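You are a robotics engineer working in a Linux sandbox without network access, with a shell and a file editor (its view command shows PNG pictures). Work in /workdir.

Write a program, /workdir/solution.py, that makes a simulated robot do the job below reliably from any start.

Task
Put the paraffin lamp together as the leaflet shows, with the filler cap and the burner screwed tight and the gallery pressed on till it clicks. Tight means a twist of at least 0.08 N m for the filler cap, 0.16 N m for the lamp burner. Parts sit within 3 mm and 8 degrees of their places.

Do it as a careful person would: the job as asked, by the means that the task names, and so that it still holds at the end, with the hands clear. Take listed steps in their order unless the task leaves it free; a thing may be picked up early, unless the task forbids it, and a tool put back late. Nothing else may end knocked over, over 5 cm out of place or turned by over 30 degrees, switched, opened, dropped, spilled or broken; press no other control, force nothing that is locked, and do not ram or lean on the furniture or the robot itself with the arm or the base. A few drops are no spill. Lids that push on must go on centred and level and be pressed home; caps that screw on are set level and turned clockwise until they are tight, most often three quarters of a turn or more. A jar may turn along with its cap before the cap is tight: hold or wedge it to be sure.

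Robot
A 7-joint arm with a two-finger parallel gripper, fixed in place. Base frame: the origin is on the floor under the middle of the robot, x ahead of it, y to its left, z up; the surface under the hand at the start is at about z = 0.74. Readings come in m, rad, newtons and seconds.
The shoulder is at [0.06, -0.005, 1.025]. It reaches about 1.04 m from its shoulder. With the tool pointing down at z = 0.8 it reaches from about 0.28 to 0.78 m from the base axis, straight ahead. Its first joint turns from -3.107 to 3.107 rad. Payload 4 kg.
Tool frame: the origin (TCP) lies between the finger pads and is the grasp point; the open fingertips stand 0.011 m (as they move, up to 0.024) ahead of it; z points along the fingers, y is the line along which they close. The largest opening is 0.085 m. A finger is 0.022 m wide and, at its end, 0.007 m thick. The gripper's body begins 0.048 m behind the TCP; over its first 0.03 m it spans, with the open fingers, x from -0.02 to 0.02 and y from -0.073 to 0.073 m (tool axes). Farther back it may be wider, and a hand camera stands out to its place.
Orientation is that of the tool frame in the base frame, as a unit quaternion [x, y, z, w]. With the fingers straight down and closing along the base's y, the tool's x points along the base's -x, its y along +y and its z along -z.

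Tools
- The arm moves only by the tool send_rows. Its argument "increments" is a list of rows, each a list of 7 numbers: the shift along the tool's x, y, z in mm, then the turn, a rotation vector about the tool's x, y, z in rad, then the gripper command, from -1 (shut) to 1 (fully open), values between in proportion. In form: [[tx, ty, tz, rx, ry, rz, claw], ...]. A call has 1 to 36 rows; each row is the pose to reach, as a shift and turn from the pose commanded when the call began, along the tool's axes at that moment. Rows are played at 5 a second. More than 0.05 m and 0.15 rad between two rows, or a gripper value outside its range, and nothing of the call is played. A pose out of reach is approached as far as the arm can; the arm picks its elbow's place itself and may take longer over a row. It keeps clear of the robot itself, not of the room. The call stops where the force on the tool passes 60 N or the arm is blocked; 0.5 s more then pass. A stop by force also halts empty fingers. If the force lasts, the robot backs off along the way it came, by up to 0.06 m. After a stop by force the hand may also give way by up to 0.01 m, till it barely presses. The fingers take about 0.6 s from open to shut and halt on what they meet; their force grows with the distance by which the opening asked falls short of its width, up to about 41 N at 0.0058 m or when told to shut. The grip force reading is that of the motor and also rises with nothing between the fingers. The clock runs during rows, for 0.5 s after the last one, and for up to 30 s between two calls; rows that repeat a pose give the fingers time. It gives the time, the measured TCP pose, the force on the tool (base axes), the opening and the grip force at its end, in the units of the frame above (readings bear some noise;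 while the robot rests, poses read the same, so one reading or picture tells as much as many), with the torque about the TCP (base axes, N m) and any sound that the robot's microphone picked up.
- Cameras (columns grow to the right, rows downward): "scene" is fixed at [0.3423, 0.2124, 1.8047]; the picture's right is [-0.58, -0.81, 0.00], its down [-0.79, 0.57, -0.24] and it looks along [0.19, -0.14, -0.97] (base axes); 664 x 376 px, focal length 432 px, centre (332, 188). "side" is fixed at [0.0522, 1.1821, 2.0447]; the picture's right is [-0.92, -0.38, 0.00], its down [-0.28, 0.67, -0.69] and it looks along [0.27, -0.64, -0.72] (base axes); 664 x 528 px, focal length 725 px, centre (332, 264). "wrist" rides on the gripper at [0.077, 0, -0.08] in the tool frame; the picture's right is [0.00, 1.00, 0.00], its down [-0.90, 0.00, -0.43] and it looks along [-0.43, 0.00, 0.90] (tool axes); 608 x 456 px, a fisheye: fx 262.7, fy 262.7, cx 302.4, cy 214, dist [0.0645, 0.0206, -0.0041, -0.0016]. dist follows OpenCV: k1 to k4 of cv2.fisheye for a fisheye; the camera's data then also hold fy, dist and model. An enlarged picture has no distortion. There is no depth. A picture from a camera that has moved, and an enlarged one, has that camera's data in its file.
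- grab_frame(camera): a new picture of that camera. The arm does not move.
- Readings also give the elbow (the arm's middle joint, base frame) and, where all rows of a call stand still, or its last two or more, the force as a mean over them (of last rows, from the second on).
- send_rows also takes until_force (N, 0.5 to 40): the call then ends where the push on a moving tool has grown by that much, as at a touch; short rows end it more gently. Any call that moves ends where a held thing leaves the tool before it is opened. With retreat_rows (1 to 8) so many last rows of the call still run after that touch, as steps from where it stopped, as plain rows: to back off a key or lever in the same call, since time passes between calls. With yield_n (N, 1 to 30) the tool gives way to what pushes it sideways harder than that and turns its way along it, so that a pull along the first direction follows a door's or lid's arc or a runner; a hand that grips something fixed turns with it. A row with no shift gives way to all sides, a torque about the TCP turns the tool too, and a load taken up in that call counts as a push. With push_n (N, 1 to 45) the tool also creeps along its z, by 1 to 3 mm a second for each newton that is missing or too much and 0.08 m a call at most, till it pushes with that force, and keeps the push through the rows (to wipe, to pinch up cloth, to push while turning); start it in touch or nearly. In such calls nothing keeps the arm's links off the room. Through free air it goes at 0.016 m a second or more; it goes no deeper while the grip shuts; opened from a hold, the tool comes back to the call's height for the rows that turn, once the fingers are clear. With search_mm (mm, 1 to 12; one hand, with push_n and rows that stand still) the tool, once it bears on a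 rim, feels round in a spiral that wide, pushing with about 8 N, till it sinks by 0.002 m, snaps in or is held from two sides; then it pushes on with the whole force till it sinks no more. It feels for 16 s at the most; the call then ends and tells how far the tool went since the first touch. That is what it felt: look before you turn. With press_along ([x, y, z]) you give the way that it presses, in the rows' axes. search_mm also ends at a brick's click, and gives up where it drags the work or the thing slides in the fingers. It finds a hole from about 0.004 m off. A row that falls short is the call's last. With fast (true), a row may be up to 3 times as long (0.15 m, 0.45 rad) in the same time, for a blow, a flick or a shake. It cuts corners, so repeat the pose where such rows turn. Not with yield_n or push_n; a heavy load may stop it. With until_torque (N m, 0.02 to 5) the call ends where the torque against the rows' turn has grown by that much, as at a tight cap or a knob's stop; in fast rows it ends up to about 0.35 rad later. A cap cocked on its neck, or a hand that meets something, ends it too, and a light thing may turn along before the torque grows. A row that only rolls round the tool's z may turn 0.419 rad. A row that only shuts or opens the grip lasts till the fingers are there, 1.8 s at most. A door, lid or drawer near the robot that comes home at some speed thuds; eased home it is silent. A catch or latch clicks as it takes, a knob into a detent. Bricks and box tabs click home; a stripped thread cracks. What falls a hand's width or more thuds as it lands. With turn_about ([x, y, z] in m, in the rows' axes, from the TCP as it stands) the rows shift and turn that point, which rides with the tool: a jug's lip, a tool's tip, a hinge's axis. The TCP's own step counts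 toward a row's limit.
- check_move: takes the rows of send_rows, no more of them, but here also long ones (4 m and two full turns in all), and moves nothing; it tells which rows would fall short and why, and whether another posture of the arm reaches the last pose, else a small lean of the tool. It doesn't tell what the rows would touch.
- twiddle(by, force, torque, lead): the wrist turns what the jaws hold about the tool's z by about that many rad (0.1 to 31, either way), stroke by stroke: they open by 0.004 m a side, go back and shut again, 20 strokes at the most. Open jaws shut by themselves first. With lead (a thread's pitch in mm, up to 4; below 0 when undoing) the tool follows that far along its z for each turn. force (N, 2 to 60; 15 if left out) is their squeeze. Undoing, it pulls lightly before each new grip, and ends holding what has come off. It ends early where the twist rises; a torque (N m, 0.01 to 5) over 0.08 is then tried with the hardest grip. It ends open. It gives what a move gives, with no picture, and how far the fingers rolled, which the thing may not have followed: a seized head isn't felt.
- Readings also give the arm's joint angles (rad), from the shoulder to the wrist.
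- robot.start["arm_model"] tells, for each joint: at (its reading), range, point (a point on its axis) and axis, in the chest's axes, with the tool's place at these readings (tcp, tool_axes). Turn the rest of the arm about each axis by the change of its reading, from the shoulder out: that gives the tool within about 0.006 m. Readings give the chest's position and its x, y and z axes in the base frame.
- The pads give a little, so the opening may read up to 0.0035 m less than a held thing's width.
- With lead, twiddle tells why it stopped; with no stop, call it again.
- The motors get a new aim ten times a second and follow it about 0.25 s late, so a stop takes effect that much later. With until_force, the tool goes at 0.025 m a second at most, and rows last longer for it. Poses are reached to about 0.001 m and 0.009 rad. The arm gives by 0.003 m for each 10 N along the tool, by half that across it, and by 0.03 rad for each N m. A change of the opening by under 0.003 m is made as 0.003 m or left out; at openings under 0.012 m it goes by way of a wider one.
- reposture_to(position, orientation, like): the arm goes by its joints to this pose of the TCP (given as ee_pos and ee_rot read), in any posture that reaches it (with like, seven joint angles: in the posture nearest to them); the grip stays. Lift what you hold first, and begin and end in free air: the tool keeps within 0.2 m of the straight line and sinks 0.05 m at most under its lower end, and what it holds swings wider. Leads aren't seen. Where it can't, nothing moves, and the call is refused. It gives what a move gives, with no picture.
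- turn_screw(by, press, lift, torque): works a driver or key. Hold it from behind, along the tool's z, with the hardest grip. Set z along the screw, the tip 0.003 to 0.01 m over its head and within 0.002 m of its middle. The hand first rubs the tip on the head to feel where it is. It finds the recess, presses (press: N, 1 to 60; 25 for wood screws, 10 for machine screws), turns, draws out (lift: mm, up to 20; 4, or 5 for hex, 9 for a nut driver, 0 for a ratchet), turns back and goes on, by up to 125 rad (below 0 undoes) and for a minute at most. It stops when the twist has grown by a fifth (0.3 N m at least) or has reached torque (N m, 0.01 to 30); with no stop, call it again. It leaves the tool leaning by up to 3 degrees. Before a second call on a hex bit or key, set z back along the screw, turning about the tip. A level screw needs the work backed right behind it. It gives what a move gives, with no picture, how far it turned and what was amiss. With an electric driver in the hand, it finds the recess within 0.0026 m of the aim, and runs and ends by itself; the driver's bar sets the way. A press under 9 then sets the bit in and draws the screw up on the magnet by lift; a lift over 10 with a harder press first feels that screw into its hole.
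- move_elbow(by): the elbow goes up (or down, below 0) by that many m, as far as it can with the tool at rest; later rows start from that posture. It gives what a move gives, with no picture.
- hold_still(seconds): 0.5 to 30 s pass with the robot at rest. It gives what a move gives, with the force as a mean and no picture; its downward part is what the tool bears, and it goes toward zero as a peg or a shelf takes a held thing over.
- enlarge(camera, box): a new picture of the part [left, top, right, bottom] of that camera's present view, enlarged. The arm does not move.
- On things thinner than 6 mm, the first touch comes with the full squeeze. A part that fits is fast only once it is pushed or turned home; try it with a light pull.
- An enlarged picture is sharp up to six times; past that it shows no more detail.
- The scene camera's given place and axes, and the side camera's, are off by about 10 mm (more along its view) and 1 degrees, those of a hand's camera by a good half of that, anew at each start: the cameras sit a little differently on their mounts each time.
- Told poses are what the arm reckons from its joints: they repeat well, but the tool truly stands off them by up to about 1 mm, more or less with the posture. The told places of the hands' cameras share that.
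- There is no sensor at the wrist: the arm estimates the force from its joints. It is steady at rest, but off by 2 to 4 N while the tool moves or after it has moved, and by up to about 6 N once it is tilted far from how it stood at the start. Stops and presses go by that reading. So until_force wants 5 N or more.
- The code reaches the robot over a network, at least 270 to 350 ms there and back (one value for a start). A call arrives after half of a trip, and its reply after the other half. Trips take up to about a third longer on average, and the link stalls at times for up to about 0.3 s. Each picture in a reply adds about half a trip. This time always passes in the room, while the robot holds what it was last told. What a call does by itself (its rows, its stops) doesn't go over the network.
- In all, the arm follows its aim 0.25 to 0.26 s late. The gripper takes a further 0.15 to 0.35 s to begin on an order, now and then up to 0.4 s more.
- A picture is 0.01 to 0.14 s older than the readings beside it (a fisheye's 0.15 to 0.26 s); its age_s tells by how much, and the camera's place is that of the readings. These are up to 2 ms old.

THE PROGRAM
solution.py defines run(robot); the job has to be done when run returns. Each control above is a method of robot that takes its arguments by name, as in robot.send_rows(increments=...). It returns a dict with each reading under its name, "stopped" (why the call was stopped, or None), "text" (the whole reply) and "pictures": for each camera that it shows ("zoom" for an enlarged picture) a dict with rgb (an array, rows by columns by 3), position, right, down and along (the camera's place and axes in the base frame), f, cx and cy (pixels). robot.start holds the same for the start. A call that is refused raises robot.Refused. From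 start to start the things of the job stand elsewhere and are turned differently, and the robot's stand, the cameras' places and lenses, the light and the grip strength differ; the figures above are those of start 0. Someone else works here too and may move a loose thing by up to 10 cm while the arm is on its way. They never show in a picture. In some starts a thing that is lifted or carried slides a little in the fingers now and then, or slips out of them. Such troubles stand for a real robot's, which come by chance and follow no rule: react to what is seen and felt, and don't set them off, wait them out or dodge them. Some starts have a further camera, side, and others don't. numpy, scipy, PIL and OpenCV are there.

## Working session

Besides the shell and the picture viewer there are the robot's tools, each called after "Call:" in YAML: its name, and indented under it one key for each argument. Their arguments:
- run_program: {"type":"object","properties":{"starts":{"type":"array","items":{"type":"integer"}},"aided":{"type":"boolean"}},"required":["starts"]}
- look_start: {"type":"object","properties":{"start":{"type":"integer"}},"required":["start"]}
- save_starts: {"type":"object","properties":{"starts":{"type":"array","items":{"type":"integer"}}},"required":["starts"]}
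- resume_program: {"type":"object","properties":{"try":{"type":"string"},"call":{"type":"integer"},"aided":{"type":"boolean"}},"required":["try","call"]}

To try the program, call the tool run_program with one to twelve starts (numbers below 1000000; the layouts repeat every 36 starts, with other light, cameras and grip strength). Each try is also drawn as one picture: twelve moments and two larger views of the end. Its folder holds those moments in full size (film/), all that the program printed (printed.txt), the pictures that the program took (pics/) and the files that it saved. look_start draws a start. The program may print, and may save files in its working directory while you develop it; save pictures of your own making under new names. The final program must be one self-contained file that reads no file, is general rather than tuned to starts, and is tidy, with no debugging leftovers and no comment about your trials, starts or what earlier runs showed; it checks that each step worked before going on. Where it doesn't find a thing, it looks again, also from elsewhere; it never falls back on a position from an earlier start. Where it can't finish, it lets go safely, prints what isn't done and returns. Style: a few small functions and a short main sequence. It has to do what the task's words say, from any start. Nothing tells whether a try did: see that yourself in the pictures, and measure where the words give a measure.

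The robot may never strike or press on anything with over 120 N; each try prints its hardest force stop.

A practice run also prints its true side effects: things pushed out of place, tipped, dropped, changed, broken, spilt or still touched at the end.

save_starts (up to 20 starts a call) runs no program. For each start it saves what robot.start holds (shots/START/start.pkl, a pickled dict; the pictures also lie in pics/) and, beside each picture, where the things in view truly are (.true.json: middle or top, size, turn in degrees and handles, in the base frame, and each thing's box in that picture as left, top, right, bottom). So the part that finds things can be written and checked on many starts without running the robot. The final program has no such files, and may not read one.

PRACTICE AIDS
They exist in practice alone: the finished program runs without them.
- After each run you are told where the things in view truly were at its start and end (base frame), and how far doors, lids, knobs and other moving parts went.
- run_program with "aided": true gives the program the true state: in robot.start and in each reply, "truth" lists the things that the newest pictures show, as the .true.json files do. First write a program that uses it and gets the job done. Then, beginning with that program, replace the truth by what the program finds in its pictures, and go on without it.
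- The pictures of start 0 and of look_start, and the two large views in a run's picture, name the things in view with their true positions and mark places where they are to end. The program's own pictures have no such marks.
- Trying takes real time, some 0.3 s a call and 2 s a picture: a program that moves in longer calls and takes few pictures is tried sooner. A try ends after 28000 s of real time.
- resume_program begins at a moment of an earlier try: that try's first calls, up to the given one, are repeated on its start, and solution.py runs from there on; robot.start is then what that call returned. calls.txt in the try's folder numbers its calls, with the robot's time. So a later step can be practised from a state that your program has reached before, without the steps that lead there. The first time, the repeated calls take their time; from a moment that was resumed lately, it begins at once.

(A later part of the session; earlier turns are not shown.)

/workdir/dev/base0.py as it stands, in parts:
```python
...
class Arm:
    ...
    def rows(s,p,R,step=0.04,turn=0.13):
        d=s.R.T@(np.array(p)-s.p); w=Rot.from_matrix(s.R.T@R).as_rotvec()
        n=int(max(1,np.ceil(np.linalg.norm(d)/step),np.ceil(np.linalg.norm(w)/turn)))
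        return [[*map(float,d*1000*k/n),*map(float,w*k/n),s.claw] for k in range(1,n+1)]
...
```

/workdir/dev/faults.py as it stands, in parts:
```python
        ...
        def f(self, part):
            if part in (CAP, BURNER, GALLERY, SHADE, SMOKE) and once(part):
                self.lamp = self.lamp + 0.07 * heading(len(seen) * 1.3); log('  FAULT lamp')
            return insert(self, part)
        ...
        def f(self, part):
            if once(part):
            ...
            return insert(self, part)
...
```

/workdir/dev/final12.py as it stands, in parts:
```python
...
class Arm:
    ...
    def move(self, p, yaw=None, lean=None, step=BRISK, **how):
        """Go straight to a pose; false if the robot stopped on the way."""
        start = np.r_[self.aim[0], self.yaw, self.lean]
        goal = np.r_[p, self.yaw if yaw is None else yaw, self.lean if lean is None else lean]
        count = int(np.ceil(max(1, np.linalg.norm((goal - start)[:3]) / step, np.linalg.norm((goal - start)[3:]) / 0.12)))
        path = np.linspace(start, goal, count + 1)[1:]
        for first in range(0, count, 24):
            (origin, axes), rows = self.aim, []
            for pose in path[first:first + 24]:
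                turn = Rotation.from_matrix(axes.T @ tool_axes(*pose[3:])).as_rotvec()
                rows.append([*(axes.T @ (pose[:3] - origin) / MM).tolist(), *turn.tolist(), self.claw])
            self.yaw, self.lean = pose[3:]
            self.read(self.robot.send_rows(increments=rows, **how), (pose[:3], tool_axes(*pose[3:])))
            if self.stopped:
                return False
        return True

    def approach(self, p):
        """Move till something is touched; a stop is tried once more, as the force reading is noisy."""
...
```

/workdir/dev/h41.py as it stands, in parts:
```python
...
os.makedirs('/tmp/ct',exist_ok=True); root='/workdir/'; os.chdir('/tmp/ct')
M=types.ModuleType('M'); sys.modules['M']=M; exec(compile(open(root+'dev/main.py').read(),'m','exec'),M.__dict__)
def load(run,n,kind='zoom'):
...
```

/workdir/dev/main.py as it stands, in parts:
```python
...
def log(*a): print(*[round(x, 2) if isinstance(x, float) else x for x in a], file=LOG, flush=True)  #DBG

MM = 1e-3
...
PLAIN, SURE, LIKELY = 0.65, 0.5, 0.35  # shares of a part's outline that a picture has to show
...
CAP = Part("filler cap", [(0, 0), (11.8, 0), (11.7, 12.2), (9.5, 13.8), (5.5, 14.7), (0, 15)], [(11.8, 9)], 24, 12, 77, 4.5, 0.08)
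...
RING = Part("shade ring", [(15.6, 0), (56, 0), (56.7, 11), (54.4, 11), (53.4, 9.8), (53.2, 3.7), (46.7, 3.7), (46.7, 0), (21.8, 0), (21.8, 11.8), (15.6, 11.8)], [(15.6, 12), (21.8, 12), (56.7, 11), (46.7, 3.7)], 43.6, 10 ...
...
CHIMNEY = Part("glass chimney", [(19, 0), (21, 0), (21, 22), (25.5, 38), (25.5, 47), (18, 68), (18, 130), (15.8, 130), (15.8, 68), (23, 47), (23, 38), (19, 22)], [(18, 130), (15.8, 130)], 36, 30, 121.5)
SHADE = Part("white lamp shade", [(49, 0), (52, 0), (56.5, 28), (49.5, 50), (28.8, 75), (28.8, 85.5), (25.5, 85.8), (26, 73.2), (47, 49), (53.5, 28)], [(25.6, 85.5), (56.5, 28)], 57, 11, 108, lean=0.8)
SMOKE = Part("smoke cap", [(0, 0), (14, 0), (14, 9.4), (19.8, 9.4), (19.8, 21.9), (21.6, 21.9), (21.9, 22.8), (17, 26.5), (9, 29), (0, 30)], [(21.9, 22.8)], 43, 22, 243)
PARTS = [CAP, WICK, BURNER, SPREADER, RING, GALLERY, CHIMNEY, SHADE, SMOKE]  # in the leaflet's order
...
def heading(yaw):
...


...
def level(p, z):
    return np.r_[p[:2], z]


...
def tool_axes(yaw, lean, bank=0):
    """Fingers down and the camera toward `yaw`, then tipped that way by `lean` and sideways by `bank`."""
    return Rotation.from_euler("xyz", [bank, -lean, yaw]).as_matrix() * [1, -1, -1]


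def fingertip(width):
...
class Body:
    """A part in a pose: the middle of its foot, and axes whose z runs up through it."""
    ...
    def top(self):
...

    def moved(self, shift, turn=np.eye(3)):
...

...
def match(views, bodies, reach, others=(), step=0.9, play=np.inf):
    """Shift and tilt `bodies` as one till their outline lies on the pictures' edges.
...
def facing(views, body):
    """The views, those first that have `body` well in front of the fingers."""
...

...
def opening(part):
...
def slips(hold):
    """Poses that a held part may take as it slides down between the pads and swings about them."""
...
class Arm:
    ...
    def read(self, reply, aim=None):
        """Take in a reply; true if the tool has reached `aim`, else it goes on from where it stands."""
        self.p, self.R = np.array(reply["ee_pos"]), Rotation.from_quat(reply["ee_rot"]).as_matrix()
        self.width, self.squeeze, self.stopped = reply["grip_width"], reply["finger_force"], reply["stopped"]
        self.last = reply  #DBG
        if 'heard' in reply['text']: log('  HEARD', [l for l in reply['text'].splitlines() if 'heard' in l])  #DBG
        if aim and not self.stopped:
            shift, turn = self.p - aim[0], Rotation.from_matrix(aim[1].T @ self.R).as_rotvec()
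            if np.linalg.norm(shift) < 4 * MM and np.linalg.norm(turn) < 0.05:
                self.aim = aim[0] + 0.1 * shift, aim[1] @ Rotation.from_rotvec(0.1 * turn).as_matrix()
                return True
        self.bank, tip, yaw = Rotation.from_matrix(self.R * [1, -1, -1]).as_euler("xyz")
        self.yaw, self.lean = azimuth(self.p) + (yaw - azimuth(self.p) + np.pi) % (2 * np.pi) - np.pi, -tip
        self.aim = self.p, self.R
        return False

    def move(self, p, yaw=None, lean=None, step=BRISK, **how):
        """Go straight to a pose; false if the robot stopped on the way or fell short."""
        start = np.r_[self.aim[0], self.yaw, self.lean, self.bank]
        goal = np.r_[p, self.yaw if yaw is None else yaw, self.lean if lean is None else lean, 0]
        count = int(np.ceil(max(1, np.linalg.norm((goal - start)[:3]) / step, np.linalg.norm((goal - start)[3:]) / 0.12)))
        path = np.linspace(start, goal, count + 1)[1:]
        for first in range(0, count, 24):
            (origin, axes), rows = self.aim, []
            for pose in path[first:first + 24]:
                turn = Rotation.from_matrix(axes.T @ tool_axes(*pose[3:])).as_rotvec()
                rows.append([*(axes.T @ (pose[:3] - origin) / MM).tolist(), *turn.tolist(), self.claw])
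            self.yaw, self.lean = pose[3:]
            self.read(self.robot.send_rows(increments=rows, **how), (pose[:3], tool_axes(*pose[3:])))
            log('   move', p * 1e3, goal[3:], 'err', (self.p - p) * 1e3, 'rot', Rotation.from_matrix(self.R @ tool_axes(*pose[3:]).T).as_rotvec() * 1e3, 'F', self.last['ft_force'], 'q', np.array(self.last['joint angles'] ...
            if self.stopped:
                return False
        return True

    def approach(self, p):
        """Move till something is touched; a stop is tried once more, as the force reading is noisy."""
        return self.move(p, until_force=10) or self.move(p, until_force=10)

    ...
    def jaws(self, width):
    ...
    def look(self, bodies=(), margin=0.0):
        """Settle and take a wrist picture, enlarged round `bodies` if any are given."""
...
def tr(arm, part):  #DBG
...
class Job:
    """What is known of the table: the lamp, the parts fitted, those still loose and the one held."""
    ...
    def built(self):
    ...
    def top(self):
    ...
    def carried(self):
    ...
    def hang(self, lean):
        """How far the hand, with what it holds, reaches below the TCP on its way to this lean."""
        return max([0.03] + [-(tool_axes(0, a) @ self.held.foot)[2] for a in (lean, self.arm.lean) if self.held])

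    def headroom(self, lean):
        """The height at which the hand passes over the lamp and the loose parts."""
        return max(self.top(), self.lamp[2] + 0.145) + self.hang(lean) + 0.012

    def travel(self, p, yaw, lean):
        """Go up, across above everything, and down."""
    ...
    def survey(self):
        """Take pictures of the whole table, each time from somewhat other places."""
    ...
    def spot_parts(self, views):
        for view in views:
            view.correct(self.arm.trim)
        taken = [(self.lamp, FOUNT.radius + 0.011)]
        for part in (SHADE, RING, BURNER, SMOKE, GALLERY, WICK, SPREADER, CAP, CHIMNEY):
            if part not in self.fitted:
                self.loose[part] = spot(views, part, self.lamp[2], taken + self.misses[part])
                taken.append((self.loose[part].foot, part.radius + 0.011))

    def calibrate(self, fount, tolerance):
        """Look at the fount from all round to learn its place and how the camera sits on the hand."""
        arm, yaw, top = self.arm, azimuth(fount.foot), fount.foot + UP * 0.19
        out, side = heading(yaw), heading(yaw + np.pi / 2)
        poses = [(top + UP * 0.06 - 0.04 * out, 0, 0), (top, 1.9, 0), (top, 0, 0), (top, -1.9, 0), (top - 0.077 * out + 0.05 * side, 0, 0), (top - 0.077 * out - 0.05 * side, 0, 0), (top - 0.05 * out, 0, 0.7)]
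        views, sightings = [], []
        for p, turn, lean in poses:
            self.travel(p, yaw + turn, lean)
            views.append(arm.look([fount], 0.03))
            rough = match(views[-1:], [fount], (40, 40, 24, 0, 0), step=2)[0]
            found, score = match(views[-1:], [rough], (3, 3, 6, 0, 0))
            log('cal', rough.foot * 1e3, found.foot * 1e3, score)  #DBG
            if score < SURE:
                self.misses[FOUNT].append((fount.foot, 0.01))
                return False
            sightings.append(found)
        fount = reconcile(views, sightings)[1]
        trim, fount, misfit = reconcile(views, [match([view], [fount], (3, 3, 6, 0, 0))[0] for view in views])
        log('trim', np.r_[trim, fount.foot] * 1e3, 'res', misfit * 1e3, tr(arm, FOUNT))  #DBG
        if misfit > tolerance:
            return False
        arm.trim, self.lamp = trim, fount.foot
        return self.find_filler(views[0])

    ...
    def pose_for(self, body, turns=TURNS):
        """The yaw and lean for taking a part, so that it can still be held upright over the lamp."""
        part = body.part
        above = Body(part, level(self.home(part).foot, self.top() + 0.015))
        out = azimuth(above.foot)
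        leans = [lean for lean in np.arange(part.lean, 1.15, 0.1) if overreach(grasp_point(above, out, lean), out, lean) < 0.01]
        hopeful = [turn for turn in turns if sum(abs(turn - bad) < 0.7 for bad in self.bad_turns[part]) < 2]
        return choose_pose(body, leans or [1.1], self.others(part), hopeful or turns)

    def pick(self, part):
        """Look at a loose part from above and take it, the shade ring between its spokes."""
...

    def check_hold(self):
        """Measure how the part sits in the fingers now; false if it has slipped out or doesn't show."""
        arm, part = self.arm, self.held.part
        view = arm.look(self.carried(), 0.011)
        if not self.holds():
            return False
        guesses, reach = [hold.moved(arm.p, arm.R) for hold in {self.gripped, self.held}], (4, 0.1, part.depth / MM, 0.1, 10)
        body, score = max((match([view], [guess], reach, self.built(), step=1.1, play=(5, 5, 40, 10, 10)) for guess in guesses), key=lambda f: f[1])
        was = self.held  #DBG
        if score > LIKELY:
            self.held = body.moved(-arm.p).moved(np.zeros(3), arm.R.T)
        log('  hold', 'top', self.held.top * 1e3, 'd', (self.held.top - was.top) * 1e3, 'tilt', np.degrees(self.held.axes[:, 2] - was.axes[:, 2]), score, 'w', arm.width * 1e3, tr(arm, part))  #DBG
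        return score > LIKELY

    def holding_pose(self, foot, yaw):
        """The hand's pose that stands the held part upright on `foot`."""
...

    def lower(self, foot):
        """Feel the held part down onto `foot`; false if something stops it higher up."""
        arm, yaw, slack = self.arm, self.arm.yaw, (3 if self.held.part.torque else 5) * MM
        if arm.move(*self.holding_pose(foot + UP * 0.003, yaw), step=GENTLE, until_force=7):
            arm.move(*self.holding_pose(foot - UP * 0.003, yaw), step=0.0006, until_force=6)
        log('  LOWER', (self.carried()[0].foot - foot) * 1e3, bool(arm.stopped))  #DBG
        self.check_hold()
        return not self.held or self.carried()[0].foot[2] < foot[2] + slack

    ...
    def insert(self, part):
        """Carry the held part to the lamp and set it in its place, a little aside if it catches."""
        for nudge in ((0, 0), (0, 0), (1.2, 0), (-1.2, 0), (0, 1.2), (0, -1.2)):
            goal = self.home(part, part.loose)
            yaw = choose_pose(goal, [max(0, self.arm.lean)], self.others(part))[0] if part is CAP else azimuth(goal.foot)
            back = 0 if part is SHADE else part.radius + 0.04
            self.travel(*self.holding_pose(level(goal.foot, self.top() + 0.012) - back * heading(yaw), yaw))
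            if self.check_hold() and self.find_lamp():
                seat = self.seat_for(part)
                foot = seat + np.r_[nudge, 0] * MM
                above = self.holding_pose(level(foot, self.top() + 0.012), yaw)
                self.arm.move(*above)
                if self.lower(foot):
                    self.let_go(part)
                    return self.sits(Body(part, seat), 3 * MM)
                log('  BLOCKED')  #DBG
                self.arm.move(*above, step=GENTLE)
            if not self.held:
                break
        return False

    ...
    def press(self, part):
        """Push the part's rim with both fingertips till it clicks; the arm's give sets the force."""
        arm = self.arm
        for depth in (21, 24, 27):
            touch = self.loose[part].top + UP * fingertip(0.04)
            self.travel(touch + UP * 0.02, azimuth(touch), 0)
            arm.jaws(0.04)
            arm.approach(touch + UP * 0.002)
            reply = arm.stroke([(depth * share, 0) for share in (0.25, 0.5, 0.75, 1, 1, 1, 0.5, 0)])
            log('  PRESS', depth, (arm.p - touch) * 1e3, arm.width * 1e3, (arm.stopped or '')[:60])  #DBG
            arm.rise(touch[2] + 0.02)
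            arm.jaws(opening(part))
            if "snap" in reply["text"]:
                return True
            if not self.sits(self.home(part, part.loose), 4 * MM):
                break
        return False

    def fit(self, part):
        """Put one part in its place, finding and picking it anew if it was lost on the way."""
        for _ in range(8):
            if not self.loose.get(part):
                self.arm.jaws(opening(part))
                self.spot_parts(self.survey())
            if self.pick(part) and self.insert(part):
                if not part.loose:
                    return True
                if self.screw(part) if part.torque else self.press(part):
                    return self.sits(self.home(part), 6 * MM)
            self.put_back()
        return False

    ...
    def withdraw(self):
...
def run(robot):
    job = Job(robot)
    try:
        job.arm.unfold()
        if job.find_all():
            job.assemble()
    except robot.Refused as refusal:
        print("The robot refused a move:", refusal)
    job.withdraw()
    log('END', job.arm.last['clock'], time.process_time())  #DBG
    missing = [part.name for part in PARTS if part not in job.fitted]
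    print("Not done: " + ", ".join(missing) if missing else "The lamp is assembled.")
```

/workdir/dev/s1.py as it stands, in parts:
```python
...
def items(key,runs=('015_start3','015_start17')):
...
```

```bash
cd /workdir && python3 - <<'E'
s=open('dev/main.py').read()
def rep(a,b,n=1):
    global s
    assert s.count(a)==n,(s.count(a),a)
    s=s.replace(a,b)
def between(a,b,new):
    global s
    i=s.index(a); j=s.index(b,i); s=s[:i]+new+s[j:]
rep('''        """Take in a reply; true if the tool has reached `aim`, else it goes on from where it stands."""
''','''        """Take in a reply; unless the tool has reached `aim`, it goes on from where it stands."""
''')
rep('''as_matrix()
                return True
        self.bank''','''as_matrix()
                return reply
        self.bank''')
rep('''        self.aim = self.p, self.R
        return False
''','''        self.aim = self.p, self.R
        return reply
''')
between('        """Go straight to a pose; false','    def approach','''        """Go straight to a pose; false if the robot stopped on the way."""
        goal = np.r_[p, self.yaw if yaw is None else yaw, self.lean if lean is None else lean, 0]
        for _ in range(6):
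            (origin, axes), rows = self.aim, []
            start = np.r_[origin, self.yaw, self.lean, self.bank]
            count = int(np.ceil(max(1, np.linalg.norm((goal - start)[:3]) / step, np.linalg.norm((goal - start)[3:]) / 0.12)))
            for pose in np.linspace(start, goal, count + 1)[1:25]:
                turn = Rotation.from_matrix(axes.T @ tool_axes(*pose[3:])).as_rotvec()
                rows.append([*(axes.T @ (pose[:3] - origin) / MM).tolist(), *turn.tolist(), self.claw])
            self.yaw, self.lean, self.bank = pose[3:]
            self.read(self.robot.send_rows(increments=rows, **how), (pose[:3], tool_axes(*pose[3:])))
            log('   move', p * 1e3, goal[3:5], 'err', (self.p - pose[:3]) * 1e3, 'rot', Rotation.from_matrix(self.R @ tool_axes(*pose[3:]).T).as_rotvec() * 1e3, 'F', self.last['ft_force'], 'q', np.array(self.last['joint angles']), 'w', self.width * 1e3, (self.stopped or '')[:150], how or '')  #DBG
            if self.stopped or len(rows) == count:
                break
        return not self.stopped

''')
between('        """How far the hand, with what it holds','    def headroom','''        """How far the hand reaches below the TCP on its way to this lean, should its load slide all the way."""
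        lows = [self.gripped.part.depth - (tool_axes(0, a) @ self.gripped.foot)[2] for a in (lean, self.arm.lean) if self.held]
        return max([0.03, *lows])

''')
rep('self.top() + 0.015))','self.top() + part.depth + 0.015))')
between('        guesses, reach = [hold.moved','        was = self.held','''        body, score = self.match_hold(view, {self.gripped, self.held})
        if score < PLAIN:
            log('  SLIPS', score)  #DBG
            body, score = self.match_hold(view, [self.held, *slips(self.gripped)])
''')
rep('''        arm, part = self.arm, self.held.part
        view = arm.look(self.carried(), 0.011)''','''        arm = self.arm
        part = self.held.part  #DBG
        view = arm.look(self.carried(), 0.011)''')
rep('''    def check_hold(self):''','''    def match_hold(self, view, holds):
        """The best match for the held part, starting from each of these poses in the tool's frame."""
        guesses, reach = [hold.moved(view.p, view.R) for hold in holds], (4, 0.1, self.held.part.depth / MM, 0.1, 10)
        return max((match([view], [guess], reach, self.built(), step=1.1, play=(5, 5, 40, 10, 10)) for guess in guesses), key=lambda f: f[1])

    def check_hold(self):''')
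rep('''    def lower(self, foot):''','''    def pose_over(self, foot, yaw):
        """The same, but high enough to pass over the lamp."""
        p, yaw, lean = self.holding_pose(foot, yaw)
        return level(p, self.top() + self.hang(lean) + 0.012), yaw, lean

    def lower(self, foot):''')
rep('self.travel(*self.holding_pose(level(goal.foot, self.top() + 0.012) - back * heading(yaw), yaw))','self.travel(*self.pose_over(goal.foot - back * heading(yaw), yaw))')
rep('above = self.holding_pose(level(foot, self.top() + 0.012), yaw)','above = self.pose_over(foot, yaw)')
rep('''            if not self.loose.get(part):
                self.arm.jaws(opening(part))
                self.spot_parts(self.survey())
            if self.pick(part) and self.insert(part):''','''            if (self.loose.get(part) or self.search(part)) and self.pick(part) and self.insert(part):''')
rep('''    def calibrate(self, fount, tolerance):''','''    def search(self, part):
        """Look for a lost part, and make sure of it from up there: the leaflet shows look-alikes."""
        self.arm.jaws(opening(part))
        views = self.survey()
        self.spot_parts(views)
        guess = self.loose[part]
        self.travel(*facing(views, guess)[0].pose)
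        score = match([self.arm.look([guess], 0.01)], [guess], (5, 5, 3, 0, 0), self.built())[1]
        log('  CONFIRM', part.name, guess.foot * 1e3, score, tr(self.arm, part))  #DBG
        if score < SURE:
            self.misses[part].append((self.loose.pop(part).foot, 0.01))
        return score >= SURE

    def calibrate(self, fount, tolerance):''')
rep('taken + self.misses[part])','taken + self.misses[part][-3:])')
rep('''    job.withdraw()
''','''    with suppress(robot.Refused):
        job.withdraw()
''')
open('dev/main.py','w').write(s)
E
grep -v '#DBG' dev/main.py > /tmp/f13.py; diff dev/final12.py /tmp/f13.py | grep -c '^[<>]'; wc -l /tmp/f13.py; python3 -m pyflakes /tmp/f13.py 2>&1 | head; sed -n '/def read/,/def move/p' /tmp/f13.py; cat dev/faults.py
```

```text
112
808 /tmp/f13.py
python3.13: No module named pyflakes
    def read(self, reply, aim=None):
        """Take in a reply; unless the tool has reached `aim`, it goes on from where it stands."""
        self.p, self.R = np.array(reply["ee_pos"]), Rotation.from_quat(reply["ee_rot"]).as_matrix()
        self.width, self.squeeze, self.stopped = reply["grip_width"], reply["finger_force"], reply["stopped"]
        if aim and not self.stopped:
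            shift, turn = self.p - aim[0], Rotation.from_matrix(aim[1].T @ self.R).as_rotvec()
            if np.linalg.norm(shift) < 4 * MM and np.linalg.norm(turn) < 0.05:
                self.aim = aim[0] + 0.1 * shift, aim[1] @ Rotation.from_rotvec(0.1 * turn).as_matrix()
                return reply
        self.bank, tip, yaw = Rotation.from_matrix(self.R * [1, -1, -1]).as_euler("xyz")
        self.yaw, self.lean = azimuth(self.p) + (yaw - azimuth(self.p) + np.pi) % (2 * np.pi) - np.pi, -tip
        self.aim = self.p, self.R
        return reply

    def move(self, p, yaw=None, lean=None, step=BRISK, **how):


_run = run
def run(robot):
    import json
    MODES = MODES_HERE
    mode = min(MODES, key=lambda m: np.linalg.norm(np.array(m[0]) - robot.start['ee_pos']))[1]
    print('mode', mode)
    seen = set()
    def once(part):
        if part in seen: return False
        seen.add(part); return True
    if mode == 'sits':
        sits = Job.sits
        Job.sits = lambda self, want, slack: sits(self, want, slack) and not once(want.part)
    if mode == 'lamp':
        insert = Job.insert
        def f(self, part):
            if part in (CAP, BURNER, GALLERY, SHADE, SMOKE) and once(part):
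                self.lamp = self.lamp + 0.07 * heading(len(seen) * 1.3); log('  FAULT lamp')
            return insert(self, part)
        Job.insert = f
    if mode == 'back':
        insert = Job.insert
        def f(self, part):
            if once(part):
                self.travel(*self.holding_pose(level(self.lamp, self.top() + 0.012), azimuth(self.lamp))); self.check_hold(); return False
            return insert(self, part)
        Job.insert = f
    _run(robot)
```

```bash
cd /workdir && cat > dev/res47.py <<'E'


def run(robot):
    robot.start = dict(robot.start, **{k: v for k, v in robot.hold_still(seconds=0.5).items() if k != 'pictures'})
    robot.start['pictures'] = robot.grab_frame(camera='wrist')['pictures']
    job = Job(robot); arm = job.arm
    arm.trim = np.array([-6.26, -3.31, 11.26, -6.88, -1.69, -5.33]) * MM
    job.lamp = np.array([0.689, -0.037, 0.7395]); job.filler = np.array([0.039, 0.028, 0])
    job.fitted = PARTS[:6]
    job.loose = {CHIMNEY: Body(CHIMNEY, np.array([.8045, .3043, .7397])), SHADE: Body(SHADE, np.array([.598, .276, .743])), SMOKE: Body(SMOKE, np.array([.57, -.23, .743]))}
    if 0.03 < arm.width < 0.04:
        arm.claw = -1.0
        axes = tool_axes(0, 0.5).T @ (tool_axes(0, 0) * [1, -1, -1])
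        job.gripped = job.held = Body(CHIMNEY, np.array([7.36, 0, -0.27]) * MM - axes[:, 2] * CHIMNEY.height, axes)
        log('==', 'glass chimney', 0, 0)
        ok = job.insert(CHIMNEY); print('insert', ok)
        if ok: job.fitted.append(CHIMNEY); del job.loose[CHIMNEY]
    else:
        del job.loose[CHIMNEY]
    for part in PARTS[len(job.fitted):]:
        log('==', part.name, arm.last['clock'], time.process_time())
        if not job.fit(part): break
        job.fitted.append(part); del job.loose[part]
    job.withdraw()
    print([p.name for p in job.fitted])
E
cat dev/main.py dev/res47.py > solution.py
```

```text
(no output)
```

Call:
resume_program:
  try: "070_start60047"
  call: 387
  aided: true

```text
start 60047: the program ran to its end; ended at 984 s after 87 calls; force stops 0; side effects: none; picture: runs/078_start60047/film.png
truly, at the start (base frame, m): green lamp fount middle [0.69, -0.04, 0.804], turned 90.0 degrees; wick sleeve middle [0.73, -0.23, 0.771], turned 90.0 degrees; flame spreader middle [0.65, -0.225, 0.765], turned 90.0 degrees; shade ring middle [0.716, 0.184, 0.749], turned 91.0 degrees; glass chimney middle [0.804, 0.304, 0.805], turned -165.0 degrees; white lamp shade middle [0.598, 0.276, 0.787], turned 91.0 degrees; smoke cap middle [0.57, -0.23, 0.759], turned 90.0 degrees; filler cap middle [0.711, -0.305, 0.751], turned 41.0 degrees; lamp burner middle [0.65, -0.346, 0.769], turned 90.0 degrees; chimney gallery middle [0.57, -0.345, 0.754], turned 180.0 degrees; lamp leaflet middle [0.388, -0.09, 0.873], turned 85.0 degrees
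truly, at the end (base frame, m): green lamp fount middle [0.689, -0.037, 0.804], turned 81.0 degrees; wick sleeve middle [0.69, -0.037, 0.843], turned 103.0 degrees; flame spreader middle [0.69, -0.037, 0.869], turned 107.0 degrees; shade ring middle [0.689, -0.037, 0.85], turned 57.0 degrees; glass chimney middle [0.688, -0.037, 0.927], turned 161.0 degrees; white lamp shade middle [0.689, -0.036, 0.891], turned 62.0 degrees; smoke cap middle [0.688, -0.037, 0.998], turned 111.0 degrees; filler cap middle [0.728, -0.009, 0.824], turned 32.0 degrees; lamp burner middle [0.687, -0.032, 0.842], turned -72.0 degrees; chimney gallery middle [0.689, -0.037, 0.867], turned -143.0 degrees; lamp leaflet middle [0.388, -0.09, 0.873], turned 85.0 degrees; blue lamp tray middle [0.65, -0.285, 0.752], turned 90.0 degrees; red lamp tray middle [0.657, 0.231, 0.745], turned 91.0 degrees
insert True
['filler cap', 'wick sleeve', 'lamp burner', 'flame spreader', 'shade ring', 'chimney gallery', 'glass chimney', 'white lamp shade', 'smoke cap']
```

Call:
resume_program:
  try: "070_start60047"
  call: 398
  aided: true

```text
start 60047: the program ran to its end; ended at 996 s after 83 calls; force stops 0; side effects: none; picture: runs/079_start60047/film.png
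truly, at the start (base frame, m): green lamp fount middle [0.69, -0.04, 0.804], turned 90.0 degrees; wick sleeve middle [0.73, -0.23, 0.771], turned 90.0 degrees; flame spreader middle [0.65, -0.225, 0.765], turned 90.0 degrees; shade ring middle [0.716, 0.184, 0.749], turned 91.0 degrees; glass chimney middle [0.804, 0.304, 0.805], turned -165.0 degrees; white lamp shade middle [0.598, 0.276, 0.787], turned 91.0 degrees; smoke cap middle [0.57, -0.23, 0.759], turned 90.0 degrees; filler cap middle [0.711, -0.305, 0.751], turned 41.0 degrees; lamp burner middle [0.65, -0.346, 0.769], turned 90.0 degrees; chimney gallery middle [0.57, -0.345, 0.754], turned 180.0 degrees; lamp leaflet middle [0.388, -0.09, 0.873], turned 85.0 degrees
truly, at the end (base frame, m): green lamp fount middle [0.689, -0.037, 0.804], turned 81.0 degrees; wick sleeve middle [0.69, -0.037, 0.843], turned 103.0 degrees; flame spreader middle [0.69, -0.037, 0.869], turned 116.0 degrees; shade ring middle [0.689, -0.037, 0.85], turned 57.0 degrees; glass chimney middle [0.689, -0.036, 0.927], turned 161.0 degrees; white lamp shade middle [0.689, -0.037, 0.891], turned 61.0 degrees; smoke cap middle [0.689, -0.036, 0.998], turned 111.0 degrees; filler cap middle [0.728, -0.009, 0.824], turned 32.0 degrees; lamp burner middle [0.687, -0.032, 0.842], turned -72.0 degrees; chimney gallery middle [0.689, -0.037, 0.867], turned -143.0 degrees; lamp leaflet middle [0.388, -0.09, 0.873], turned 85.0 degrees; blue lamp tray middle [0.65, -0.285, 0.752], turned 90.0 degrees; red lamp tray middle [0.657, 0.231, 0.745], turned 91.0 degrees
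insert True
['filler cap', 'wick sleeve', 'lamp burner', 'flame spreader', 'shade ring', 'chimney gallery', 'glass chimney', 'white lamp shade', 'smoke cap']
```

Call:
resume_program:
  try: "070_start60047"
  call: 437
  aided: true

```text
start 60047: the program ran to its end; ended at 1481 s after 372 calls; force stops 0; side effects: none; picture: runs/080_start60047/film.png
truly, at the start (base frame, m): green lamp fount middle [0.69, -0.04, 0.804], turned 90.0 degrees; wick sleeve middle [0.73, -0.23, 0.771], turned 90.0 degrees; flame spreader middle [0.65, -0.225, 0.765], turned 90.0 degrees; shade ring middle [0.716, 0.184, 0.749], turned 91.0 degrees; glass chimney middle [0.804, 0.304, 0.805], turned -165.0 degrees; white lamp shade middle [0.598, 0.276, 0.787], turned 91.0 degrees; smoke cap middle [0.57, -0.23, 0.759], turned 90.0 degrees; filler cap middle [0.711, -0.305, 0.751], turned 41.0 degrees; lamp burner middle [0.65, -0.346, 0.769], turned 90.0 degrees; chimney gallery middle [0.57, -0.345, 0.754], turned 180.0 degrees; lamp leaflet middle [0.388, -0.09, 0.873], turned 85.0 degrees
truly, at the end (base frame, m): green lamp fount middle [0.689, -0.037, 0.804], turned 81.0 degrees; wick sleeve middle [0.69, -0.037, 0.843], turned 103.0 degrees; flame spreader middle [0.689, -0.037, 0.869], turned 117.0 degrees; shade ring middle [0.688, -0.037, 0.85], turned 57.0 degrees; glass chimney middle [0.892, 0.019, 0.764], turned 13.0 degrees; white lamp shade middle [0.598, 0.276, 0.787], turned 91.0 degrees; smoke cap middle [0.57, -0.23, 0.759], turned 90.0 degrees; filler cap middle [0.728, -0.009, 0.824], turned 32.0 degrees; lamp burner middle [0.687, -0.032, 0.842], turned -72.0 degrees; chimney gallery middle [0.689, -0.037, 0.867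], turned -143.0 degrees; lamp leaflet middle [0.388, -0.09, 0.873], turned 85.0 degrees; blue lamp tray middle [0.65, -0.285, 0.752], turned 90.0 degrees
truly, parts that move: barrel pump handle turns from 0 (shut) to 40 (open) degrees: -0 at the start, -0 to -0 on the way, -0 at the end
['filler cap', 'wick sleeve', 'lamp burner', 'flame spreader', 'shade ring', 'chimney gallery']
```

```bash
cd /workdir && for r in 078 079; do sed -n '1,/== white/p' runs/${r}_start60047/log.txt | grep -v '   move' | cut -c1-220; echo; done; grep -E 'CONFIRM|spot glass' runs/080_start60047/log.txt | cut -c1-200
```

```text
== glass chimney 0 0
  SLIPS 0.41
  hold top [-4.04 -0.04 21.28] d [-11.4   -0.04  21.55] tilt [ 0.46 -0.03  0.25] 0.66 w 34.8 | true [0.622, -0.033, 0.969] foot 0.904 yaw 161.0 tilt 2
  lamp [ 0.44 -0.43  0.  ] 0.92 | true [0.689, -0.037, 0.804] foot 0.74 yaw 81.0 tilt 0
  LOWER [ 0.38 -0.11  0.19] False
  hold top [-3.99  0.   21.27] d [ 0.05  0.04 -0.01] tilt [0.79 0.04 0.45] 0.93 w 34.8 | true [0.688, -0.037, 0.927] foot 0.861 yaw 161.0 tilt 1
   jaws 50.0 50.0 0.1 [1.9, 0.3, -1.3]
  sits [-3.39 -0.48 -0.25] top [-1.93 -0.09 -0.26] tilt 0.67 0.89 | true [0.688, -0.037, 0.927] foot 0.862 yaw 160.0 tilt 0 | true [0.689, -0.037, 0.804] foot 0.74 yaw 81.0 tilt 0
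  sits [-1.99 -0.17 -0.26] top [-1.85 -0.09 -0.26] tilt 0.07 0.83 | true [0.688, -0.037, 0.927] foot 0.862 yaw 160.0 tilt 0 | true [0.689, -0.037, 0.804] foot 0.74 yaw 81.0 tilt 0
== white lamp shade 862.5 4.45

== glass chimney 0 0
  SLIPS 0.39
  hold top [-4.23 -0.01 22.21] d [-11.59  -0.01  22.48] tilt [12.14  0.    8.88] 0.83 w 34.8 | true [0.607, -0.033, 0.971] foot 0.9 yaw 160.0 tilt 15
  lamp [-0.   -0.13  0.  ] 0.91 | true [0.689, -0.037, 0.804] foot 0.74 yaw 81.0 tilt 0
  LOWER [1.12 1.14 0.3 ] False
  hold top [-4.24 -0.06 22.22] d [-0.   -0.05  0.01] tilt [-0.01 -0.02 -0.01] 0.93 w 34.8 | true [0.689, -0.036, 0.927] foot 0.861 yaw 161.0 tilt 0
   jaws 50.0 50.0 0.0 [1.7, -1.0, -0.7]
  sits [ 0.41  0.88 -0.18] top [ 0.39  1.05 -0.18] tilt 0.08 0.96 | true [0.689, -0.036, 0.927] foot 0.862 yaw 161.0 tilt 0 | true [0.689, -0.037, 0.804] foot 0.74 yaw 81.0 tilt 0
== white lamp shade 874.6 4.59

  spot glass chimney [ 276.62 -252.74  741.05] [0.56 0.46 0.46 0.43 0.44 0.48 0.35 0.38 0.43 0.47 0.35 0.53]
  CONFIRM glass chimney [ 276.62 -252.74  741.05] 0.15 | true [0.892, 0.019, 0.764] foot 0.732 yaw 13.0 tilt 95
  spot glass chimney [ 529.05 -233.74  742.71] [0.6  0.7  0.41 0.5  0.34 0.47 0.35 0.4  0.58 0.49 0.38 0.47]
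  CONFIRM glass chimney [ 529.05 -233.74  742.71] 0.17 | true [0.892, 0.019, 0.764] foot 0.732 yaw 13.0 tilt 95
  spot glass chimney [478.84  56.26 744.84] [0.51 0.43 0.57 0.37 0.63 0.49 0.41 0.46 0.43 0.45 0.37 0.35]
  CONFIRM glass chimney [478.84  56.26 744.84] 0.38 | true [0.892, 0.019, 0.764] foot 0.732 yaw 13.0 tilt 95
  spot glass chimney [289.89 300.95 738.5 ] [0.47 0.47 0.31 0.43 0.44 0.38 0.48 0.37 0.43 0.5  0.36 0.41]
  CONFIRM glass chimney [289.89 300.95 738.5 ] 0.16 | true [0.892, 0.019, 0.764] foot 0.732 yaw 13.0 tilt 95
  spot glass chimney [ 259.02 -295.47  738.5 ] [0.59 0.41 0.47 0.47 0.53 0.34 0.43 0.59 0.41 0.39 0.32 0.4 ]
  CONFIRM glass chimney [ 259.02 -295.47  738.5 ] 0.12 | true [0.892, 0.019, 0.764] foot 0.732 yaw 13.0 tilt 95
  spot glass chimney [476.8  49.2 746.5] [0.56 0.42 0.54 0.49 0.37 0.4  0.51 0.85 0.43 0.38 0.29 0.39]
  CONFIRM glass chimney [476.8  49.2 746.5] 0.4 | true [0.892, 0.019, 0.764] foot 0.732 yaw 13.0 tilt 95
  spot glass chimney [ 276.04 -252.22  741.5 ] [0.49 0.54 0.44 0.47 0.34 0.45 0.43 0.48 0.36 0.4  0.43 0.5 ]
  CONFIRM glass chimney [ 276.04 -252.22  741.5 ] 0.18 | true [0.892, 0.019, 0.764] foot 0.732 yaw 13.0 tilt 95
  spot glass chimney [ 528.99 -233.54  745.1 ] [0.59 0.71 0.43 0.34 0.48 0.3  0.5  0.5  0.27 0.4  0.49 0.41]
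  CONFIRM glass chimney [ 528.99 -233.54  745.1 ] 0.15 | true [0.892, 0.019, 0.764] foot 0.732 yaw 13.0 tilt 95
```

```bash
cd /workdir && cat > dev/faults2.py <<'E'


_run = run
def run(robot):
    grip, fit = Job.grip, Job.fit
    def shallow(self, body, *a):
        part = body.part; d = part.depth; slide = d * (0.4 if part in (CAP, RING, SHADE) else 0.65)
        part.depth = d - slide
        ok = grip(self, body, *a)
        part.depth = d
        if ok:
            self.gripped = self.held = self.held.moved(slide * self.held.axes[:, 2]); log('  FAULT slide', slide * 1e3)
        return ok
    def forget(self, part):
        del self.loose[part]
        return fit(self, part)
    Job.grip, Job.fit = shallow, forget
    _run(robot)
E
cat dev/main.py dev/faults2.py > solution.py
```

```text
(no output)
```

Call:
run_program:
  starts: [206,1021,36033,60042,60040,60038]
  aided: true

```text
start 206: the program ran to its end; ended at 1324 s after 641 calls; force stops 0; side effects: none; picture: runs/081_start206/film.png
truly, at the start (base frame, m): green lamp fount middle [0.632, -0.106, 0.804], turned -106.0 degrees; wick sleeve middle [0.54, 0.086, 0.771], turned -88.0 degrees; flame spreader middle [0.62, 0.085, 0.765], turned -88.0 degrees; shade ring middle [0.542, -0.307, 0.749], turned -90.0 degrees; glass chimney middle [0.475, -0.516, 0.805], turned 108.0 degrees; white lamp shade middle [0.658, -0.401, 0.787], turned -90.0 degrees; smoke cap middle [0.699, 0.093, 0.759], turned -88.0 degrees; filler cap middle [0.403, 0.145, 0.747], turned -134.0 degrees; lamp burner middle [0.615, 0.205, 0.769], turned -88.0 degrees; chimney gallery middle [0.695, 0.208, 0.754], turned 2.0 degrees; blue lamp tray middle [0.617, 0.145, 0.752], turned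 -88.0 degrees; red lamp tray middle [0.6, -0.355, 0.745], turned -90.0 degrees; lamp leaflet middle [0.869, -0.125, 0.873], turned -93.0 degrees
truly, at the end (base frame, m): green lamp fount middle [0.634, -0.109, 0.804], turned -112.0 degrees; wick sleeve middle [0.634, -0.109, 0.843], turned -109.0 degrees; flame spreader middle [0.62, 0.086, 0.765], turned -66.0 degrees; shade ring middle [0.542, -0.307, 0.749], turned -90.0 degrees; glass chimney middle [0.475, -0.516, 0.805], turned 108.0 degrees; white lamp shade middle [0.658, -0.401, 0.787], turned -90.0 degrees; smoke cap middle [0.7, 0.093, 0.759], turned -88.0 degrees; filler cap middle [0.59, -0.128, 0.824], turned -177.0 degrees; lamp burner middle [0.402, -0.004, 0.763], turned -67.0 degrees; chimney gallery middle [0.695, 0.208, 0.754], turned 2.0 degrees; lamp leaflet middle [0.869, -0.125, 0.873], turned -93.0 degrees; red lamp tray middle [0.6, -0.355, 0.745], turned -90.0 degrees; blue lamp tray middle [0.618, 0.145, 0.752], turned -88.0 degrees
Not done: lamp burner, flame spreader, shade ring, chimney gallery, glass chimney, white lamp shade, smoke cap

start 1021: the program ran to its end; ended at 2232 s after 1235 calls; force stops 0; side effects: none; picture: runs/081_start1021/film.png
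truly, at the start (base frame, m): green lamp fount middle [0.68, -0.057, 0.804], turned -112.0 degrees; wick sleeve middle [0.57, 0.13, 0.771], turned -90.0 degrees; flame spreader middle [0.65, 0.125, 0.765], turned -90.0 degrees; shade ring middle [0.585, -0.25, 0.749], turned -88.0 degrees; glass chimney middle [0.502, -0.465, 0.805], turned -153.0 degrees; white lamp shade middle [0.704, -0.34, 0.787], turned -88.0 degrees; smoke cap middle [0.73, 0.13, 0.759], turned -90.0 degrees; filler cap middle [0.449, 0.323, 0.747], turned 166.0 degrees; lamp burner middle [0.65, 0.245, 0.769], turned -90.0 degrees; chimney gallery middle [0.73, 0.245, 0.754], turned 0.0 degrees; red lamp tray middle [0.644, -0.296, 0.745], turned -88.0 degrees
truly, at the end (base frame, m): green lamp fount middle [0.681, -0.095, 0.804], turned -126.0 degrees; wick sleeve middle [0.681, -0.094, 0.843], turned -123.0 degrees; flame spreader middle [0.681, -0.094, 0.869], turned -120.0 degrees; shade ring middle [0.681, -0.095, 0.85], turned -84.0 degrees; glass chimney middle [0.682, -0.094, 0.928], turned -131.0 degrees; white lamp shade middle [0.68, -0.095, 0.891], turned -83.0 degrees; smoke cap middle [0.757, 0.132, 0.759], turned -79.0 degrees; filler cap middle [0.634, -0.103, 0.824], turned 104.0 degrees; lamp burner middle [0.678, -0.099, 0.842], turned 50.0 degrees; chimney gallery middle [0.682, -0.094, 0.868], turned -42.0 degrees; blue lamp tray middle [0.65, 0.185, 0.752], turned -90.0 degrees; lamp leaflet middle [0.919, 0.042, 0.873], turned -92.0 degrees
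Not done: smoke cap

start 36033: the program ran to its end; ended at 2421 s after 1289 calls; force stops 0; side effects: none; picture: runs/081_start36033/film.png
truly, at the start (base frame, m): green lamp fount middle [0.633, -0.032, 0.804], turned -176.0 degrees; wick sleeve middle [0.726, -0.268, 0.771], turned 84.0 degrees; flame spreader middle [0.647, -0.254, 0.765], turned 84.0 degrees; shade ring middle [0.7, 0.169, 0.749], turned 91.0 degrees; glass chimney middle [0.859, 0.332, 0.805], turned 176.0 degrees; white lamp shade middle [0.583, 0.261, 0.787], turned 91.0 degrees; smoke cap middle [0.567, -0.251, 0.759], turned 84.0 degrees; filler cap middle [0.715, -0.343, 0.751], turned -126.0 degrees; lamp burner middle [0.635, -0.374, 0.769], turned 84.0 degrees; chimney gallery middle [0.555, -0.366, 0.754], turned 174.0 degrees; lamp leaflet middle [0.386, -0.037, 0.873], turned 88.0 degrees
truly, at the end (base frame, m): green lamp fount middle [0.631, -0.035, 0.804], turned 173.0 degrees; wick sleeve middle [0.631, -0.036, 0.843], turned 103.0 degrees; flame spreader middle [0.631, -0.035, 0.869], turned 102.0 degrees; shade ring middle [0.631, -0.035, 0.85], turned 56.0 degrees; glass chimney middle [0.63, -0.035, 0.927], turned 150.0 degrees; white lamp shade middle [0.631, -0.035, 0.891], turned 61.0 degrees; smoke cap middle [0.559, -0.297, 0.759], turned 69.0 degrees; filler cap middle [0.601, 0.003, 0.824], turned -143.0 degrees; lamp burner middle [0.629, -0.03, 0.842], turned -65.0 degrees; chimney gallery middle [0.631, -0.035, 0.867], turned -153.0 degrees; lamp leaflet middle [0.386, -0.037, 0.873], turned 88.0 degrees; blue lamp tray middle [0.641, -0.314, 0.752], turned 84.0 degrees
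truly, parts that move: barrel pump handle turns from 0 (shut) to 40 (open) degrees: -0 at the start, -0 to -0 on the way, -0 at the end
Not done: smoke cap

start 60042: the program ran to its end; ended at 2239 s after 1234 calls; force stops 0; side effects: none; picture: runs/081_start60042/film.png
truly, at the start (base frame, m): green lamp fount middle [0.69, 0.06, 0.804], turned 90.0 degrees; wick sleeve middle [0.73, -0.13, 0.771], turned 90.0 degrees; flame spreader middle [0.65, -0.125, 0.765], turned 90.0 degrees; shade ring middle [0.708, 0.257, 0.749], turned 90.0 degrees; glass chimney middle [0.809, 0.422, 0.805], turned -23.0 degrees; white lamp shade middle [0.592, 0.351, 0.787], turned 90.0 degrees; smoke cap middle [0.57, -0.13, 0.759], turned 90.0 degrees; filler cap middle [0.804, -0.335, 0.747], turned -143.0 degrees; lamp burner middle [0.65, -0.246, 0.769], turned 90.0 degrees; chimney gallery middle [0.57, -0.245, 0.754], turned 180.0 degrees; lamp leaflet middle [0.385, 0.03, 0.873], turned 92.0 degrees; blue lamp tray middle [0.65, -0.185, 0.752], turned 90.0 degrees
truly, at the end (base frame, m): green lamp fount middle [0.688, 0.064, 0.804], turned 84.0 degrees; wick sleeve middle [0.688, 0.063, 0.843], turned 106.0 degrees; flame spreader middle [0.688, 0.064, 0.869], turned 108.0 degrees; shade ring middle [0.688, 0.063, 0.85], turned 66.0 degrees; glass chimney middle [0.688, 0.063, 0.927], turned -47.0 degrees; white lamp shade middle [0.688, 0.063, 0.891], turned 62.0 degrees; smoke cap middle [0.614, -0.147, 0.759], turned 98.0 degrees; filler cap middle [0.726, 0.094, 0.824], turned -94.0 degrees; lamp burner middle [0.686, 0.068, 0.842], turned -63.0 degrees; chimney gallery middle [0.688, 0.064, 0.867], turned -149.0 degrees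; lamp leaflet middle [0.385, 0.03, 0.873], turned 92.0 degrees; blue lamp tray middle [0.65, -0.185, 0.752], turned 90.0 degrees
truly, parts that move: barrel pump handle turns from 0 (shut) to 40 (open) degrees: -0 at the start, -0 to -0 on the way, -0 at the end
Not done: smoke cap

start 60040: the program ran to its end; ended at 2260 s after 1235 calls; force stops 0; side effects: none; picture: runs/081_start60040/film.png
truly, at the start (base frame, m): green lamp fount middle [0.61, -0.16, 0.804], turned -90.0 degrees; wick sleeve middle [0.592, 0.048, 0.771], turned -90.0 degrees; flame spreader middle [0.672, 0.044, 0.765], turned -90.0 degrees; shade ring middle [0.594, -0.394, 0.749], turned -86.0 degrees; glass chimney middle [0.495, -0.475, 0.805], turned 61.0 degrees; white lamp shade middle [0.717, -0.479, 0.787], turned -86.0 degrees; smoke cap middle [0.752, 0.049, 0.759], turned -90.0 degrees; filler cap middle [0.495, 0.141, 0.747], turned 24.0 degrees; lamp burner middle [0.672, 0.164, 0.769], turned -90.0 degrees; chimney gallery middle [0.752, 0.164, 0.754], turned 0.0 degrees; blue lamp tray middle [0.672, 0.104, 0.752], turned -90.0 degrees
truly, at the end (base frame, m): green lamp fount middle [0.611, -0.16, 0.804], turned -94.0 degrees; wick sleeve middle [0.612, -0.16, 0.843], turned -131.0 degrees; flame spreader middle [0.611, -0.161, 0.869], turned -111.0 degrees; shade ring middle [0.611, -0.16, 0.85], turned -77.0 degrees; glass chimney middle [0.611, -0.16, 0.927], turned 92.0 degrees; white lamp shade middle [0.611, -0.161, 0.891], turned -66.0 degrees; smoke cap middle [0.79, 0.06, 0.759], turned -96.0 degrees; filler cap middle [0.575, -0.192, 0.824], turned 4.0 degrees; lamp burner middle [0.608, -0.165, 0.842], turned 56.0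 degrees; chimney gallery middle [0.611, -0.16, 0.867], turned -30.0 degrees; blue lamp tray middle [0.682, 0.102, 0.752], turned -89.0 degrees; lamp leaflet middle [0.924, -0.134, 0.873], turned -92.0 degrees
Not done: smoke cap

start 60038: the program ran to its end; ended at 2193 s after 1234 calls; force stops 0; side effects: none; picture: runs/081_start60038/film.png
truly, at the start (base frame, m): green lamp fount middle [0.632, -0.106, 0.804], turned -106.0 degrees; wick sleeve middle [0.54, 0.086, 0.771], turned -88.0 degrees; flame spreader middle [0.62, 0.085, 0.765], turned -88.0 degrees; shade ring middle [0.542, -0.307, 0.749], turned -90.0 degrees; glass chimney middle [0.475, -0.516, 0.805], turned 108.0 degrees; white lamp shade middle [0.658, -0.401, 0.787], turned -90.0 degrees; smoke cap middle [0.699, 0.093, 0.759], turned -88.0 degrees; filler cap middle [0.403, 0.145, 0.747], turned -134.0 degrees; lamp burner middle [0.615, 0.205, 0.769], turned -88.0 degrees; chimney gallery middle [0.695, 0.208, 0.754], turned 2.0 degrees; red lamp tray middle [0.6, -0.355, 0.745], turned -90.0 degrees
truly, at the end (base frame, m): green lamp fount middle [0.634, -0.106, 0.804], turned -111.0 degrees; wick sleeve middle [0.635, -0.106, 0.843], turned -113.0 degrees; flame spreader middle [0.635, -0.106, 0.869], turned -107.0 degrees; shade ring middle [0.634, -0.106, 0.85], turned -70.0 degrees; glass chimney middle [0.634, -0.106, 0.927], turned 149.0 degrees; white lamp shade middle [0.635, -0.107, 0.891], turned -67.0 degrees; smoke cap middle [0.714, 0.1, 0.759], turned -94.0 degrees; filler cap middle [0.59, -0.126, 0.824], turned -176.0 degrees; lamp burner middle [0.631, -0.111, 0.842], turned 58.0 degrees; chimney gallery middle [0.634, -0.106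, 0.867], turned -26.0 degrees; blue lamp tray middle [0.617, 0.145, 0.752], turned -88.0 degrees; lamp leaflet middle [0.869, -0.125, 0.873], turned -93.0 degrees
Not done: smoke cap
```

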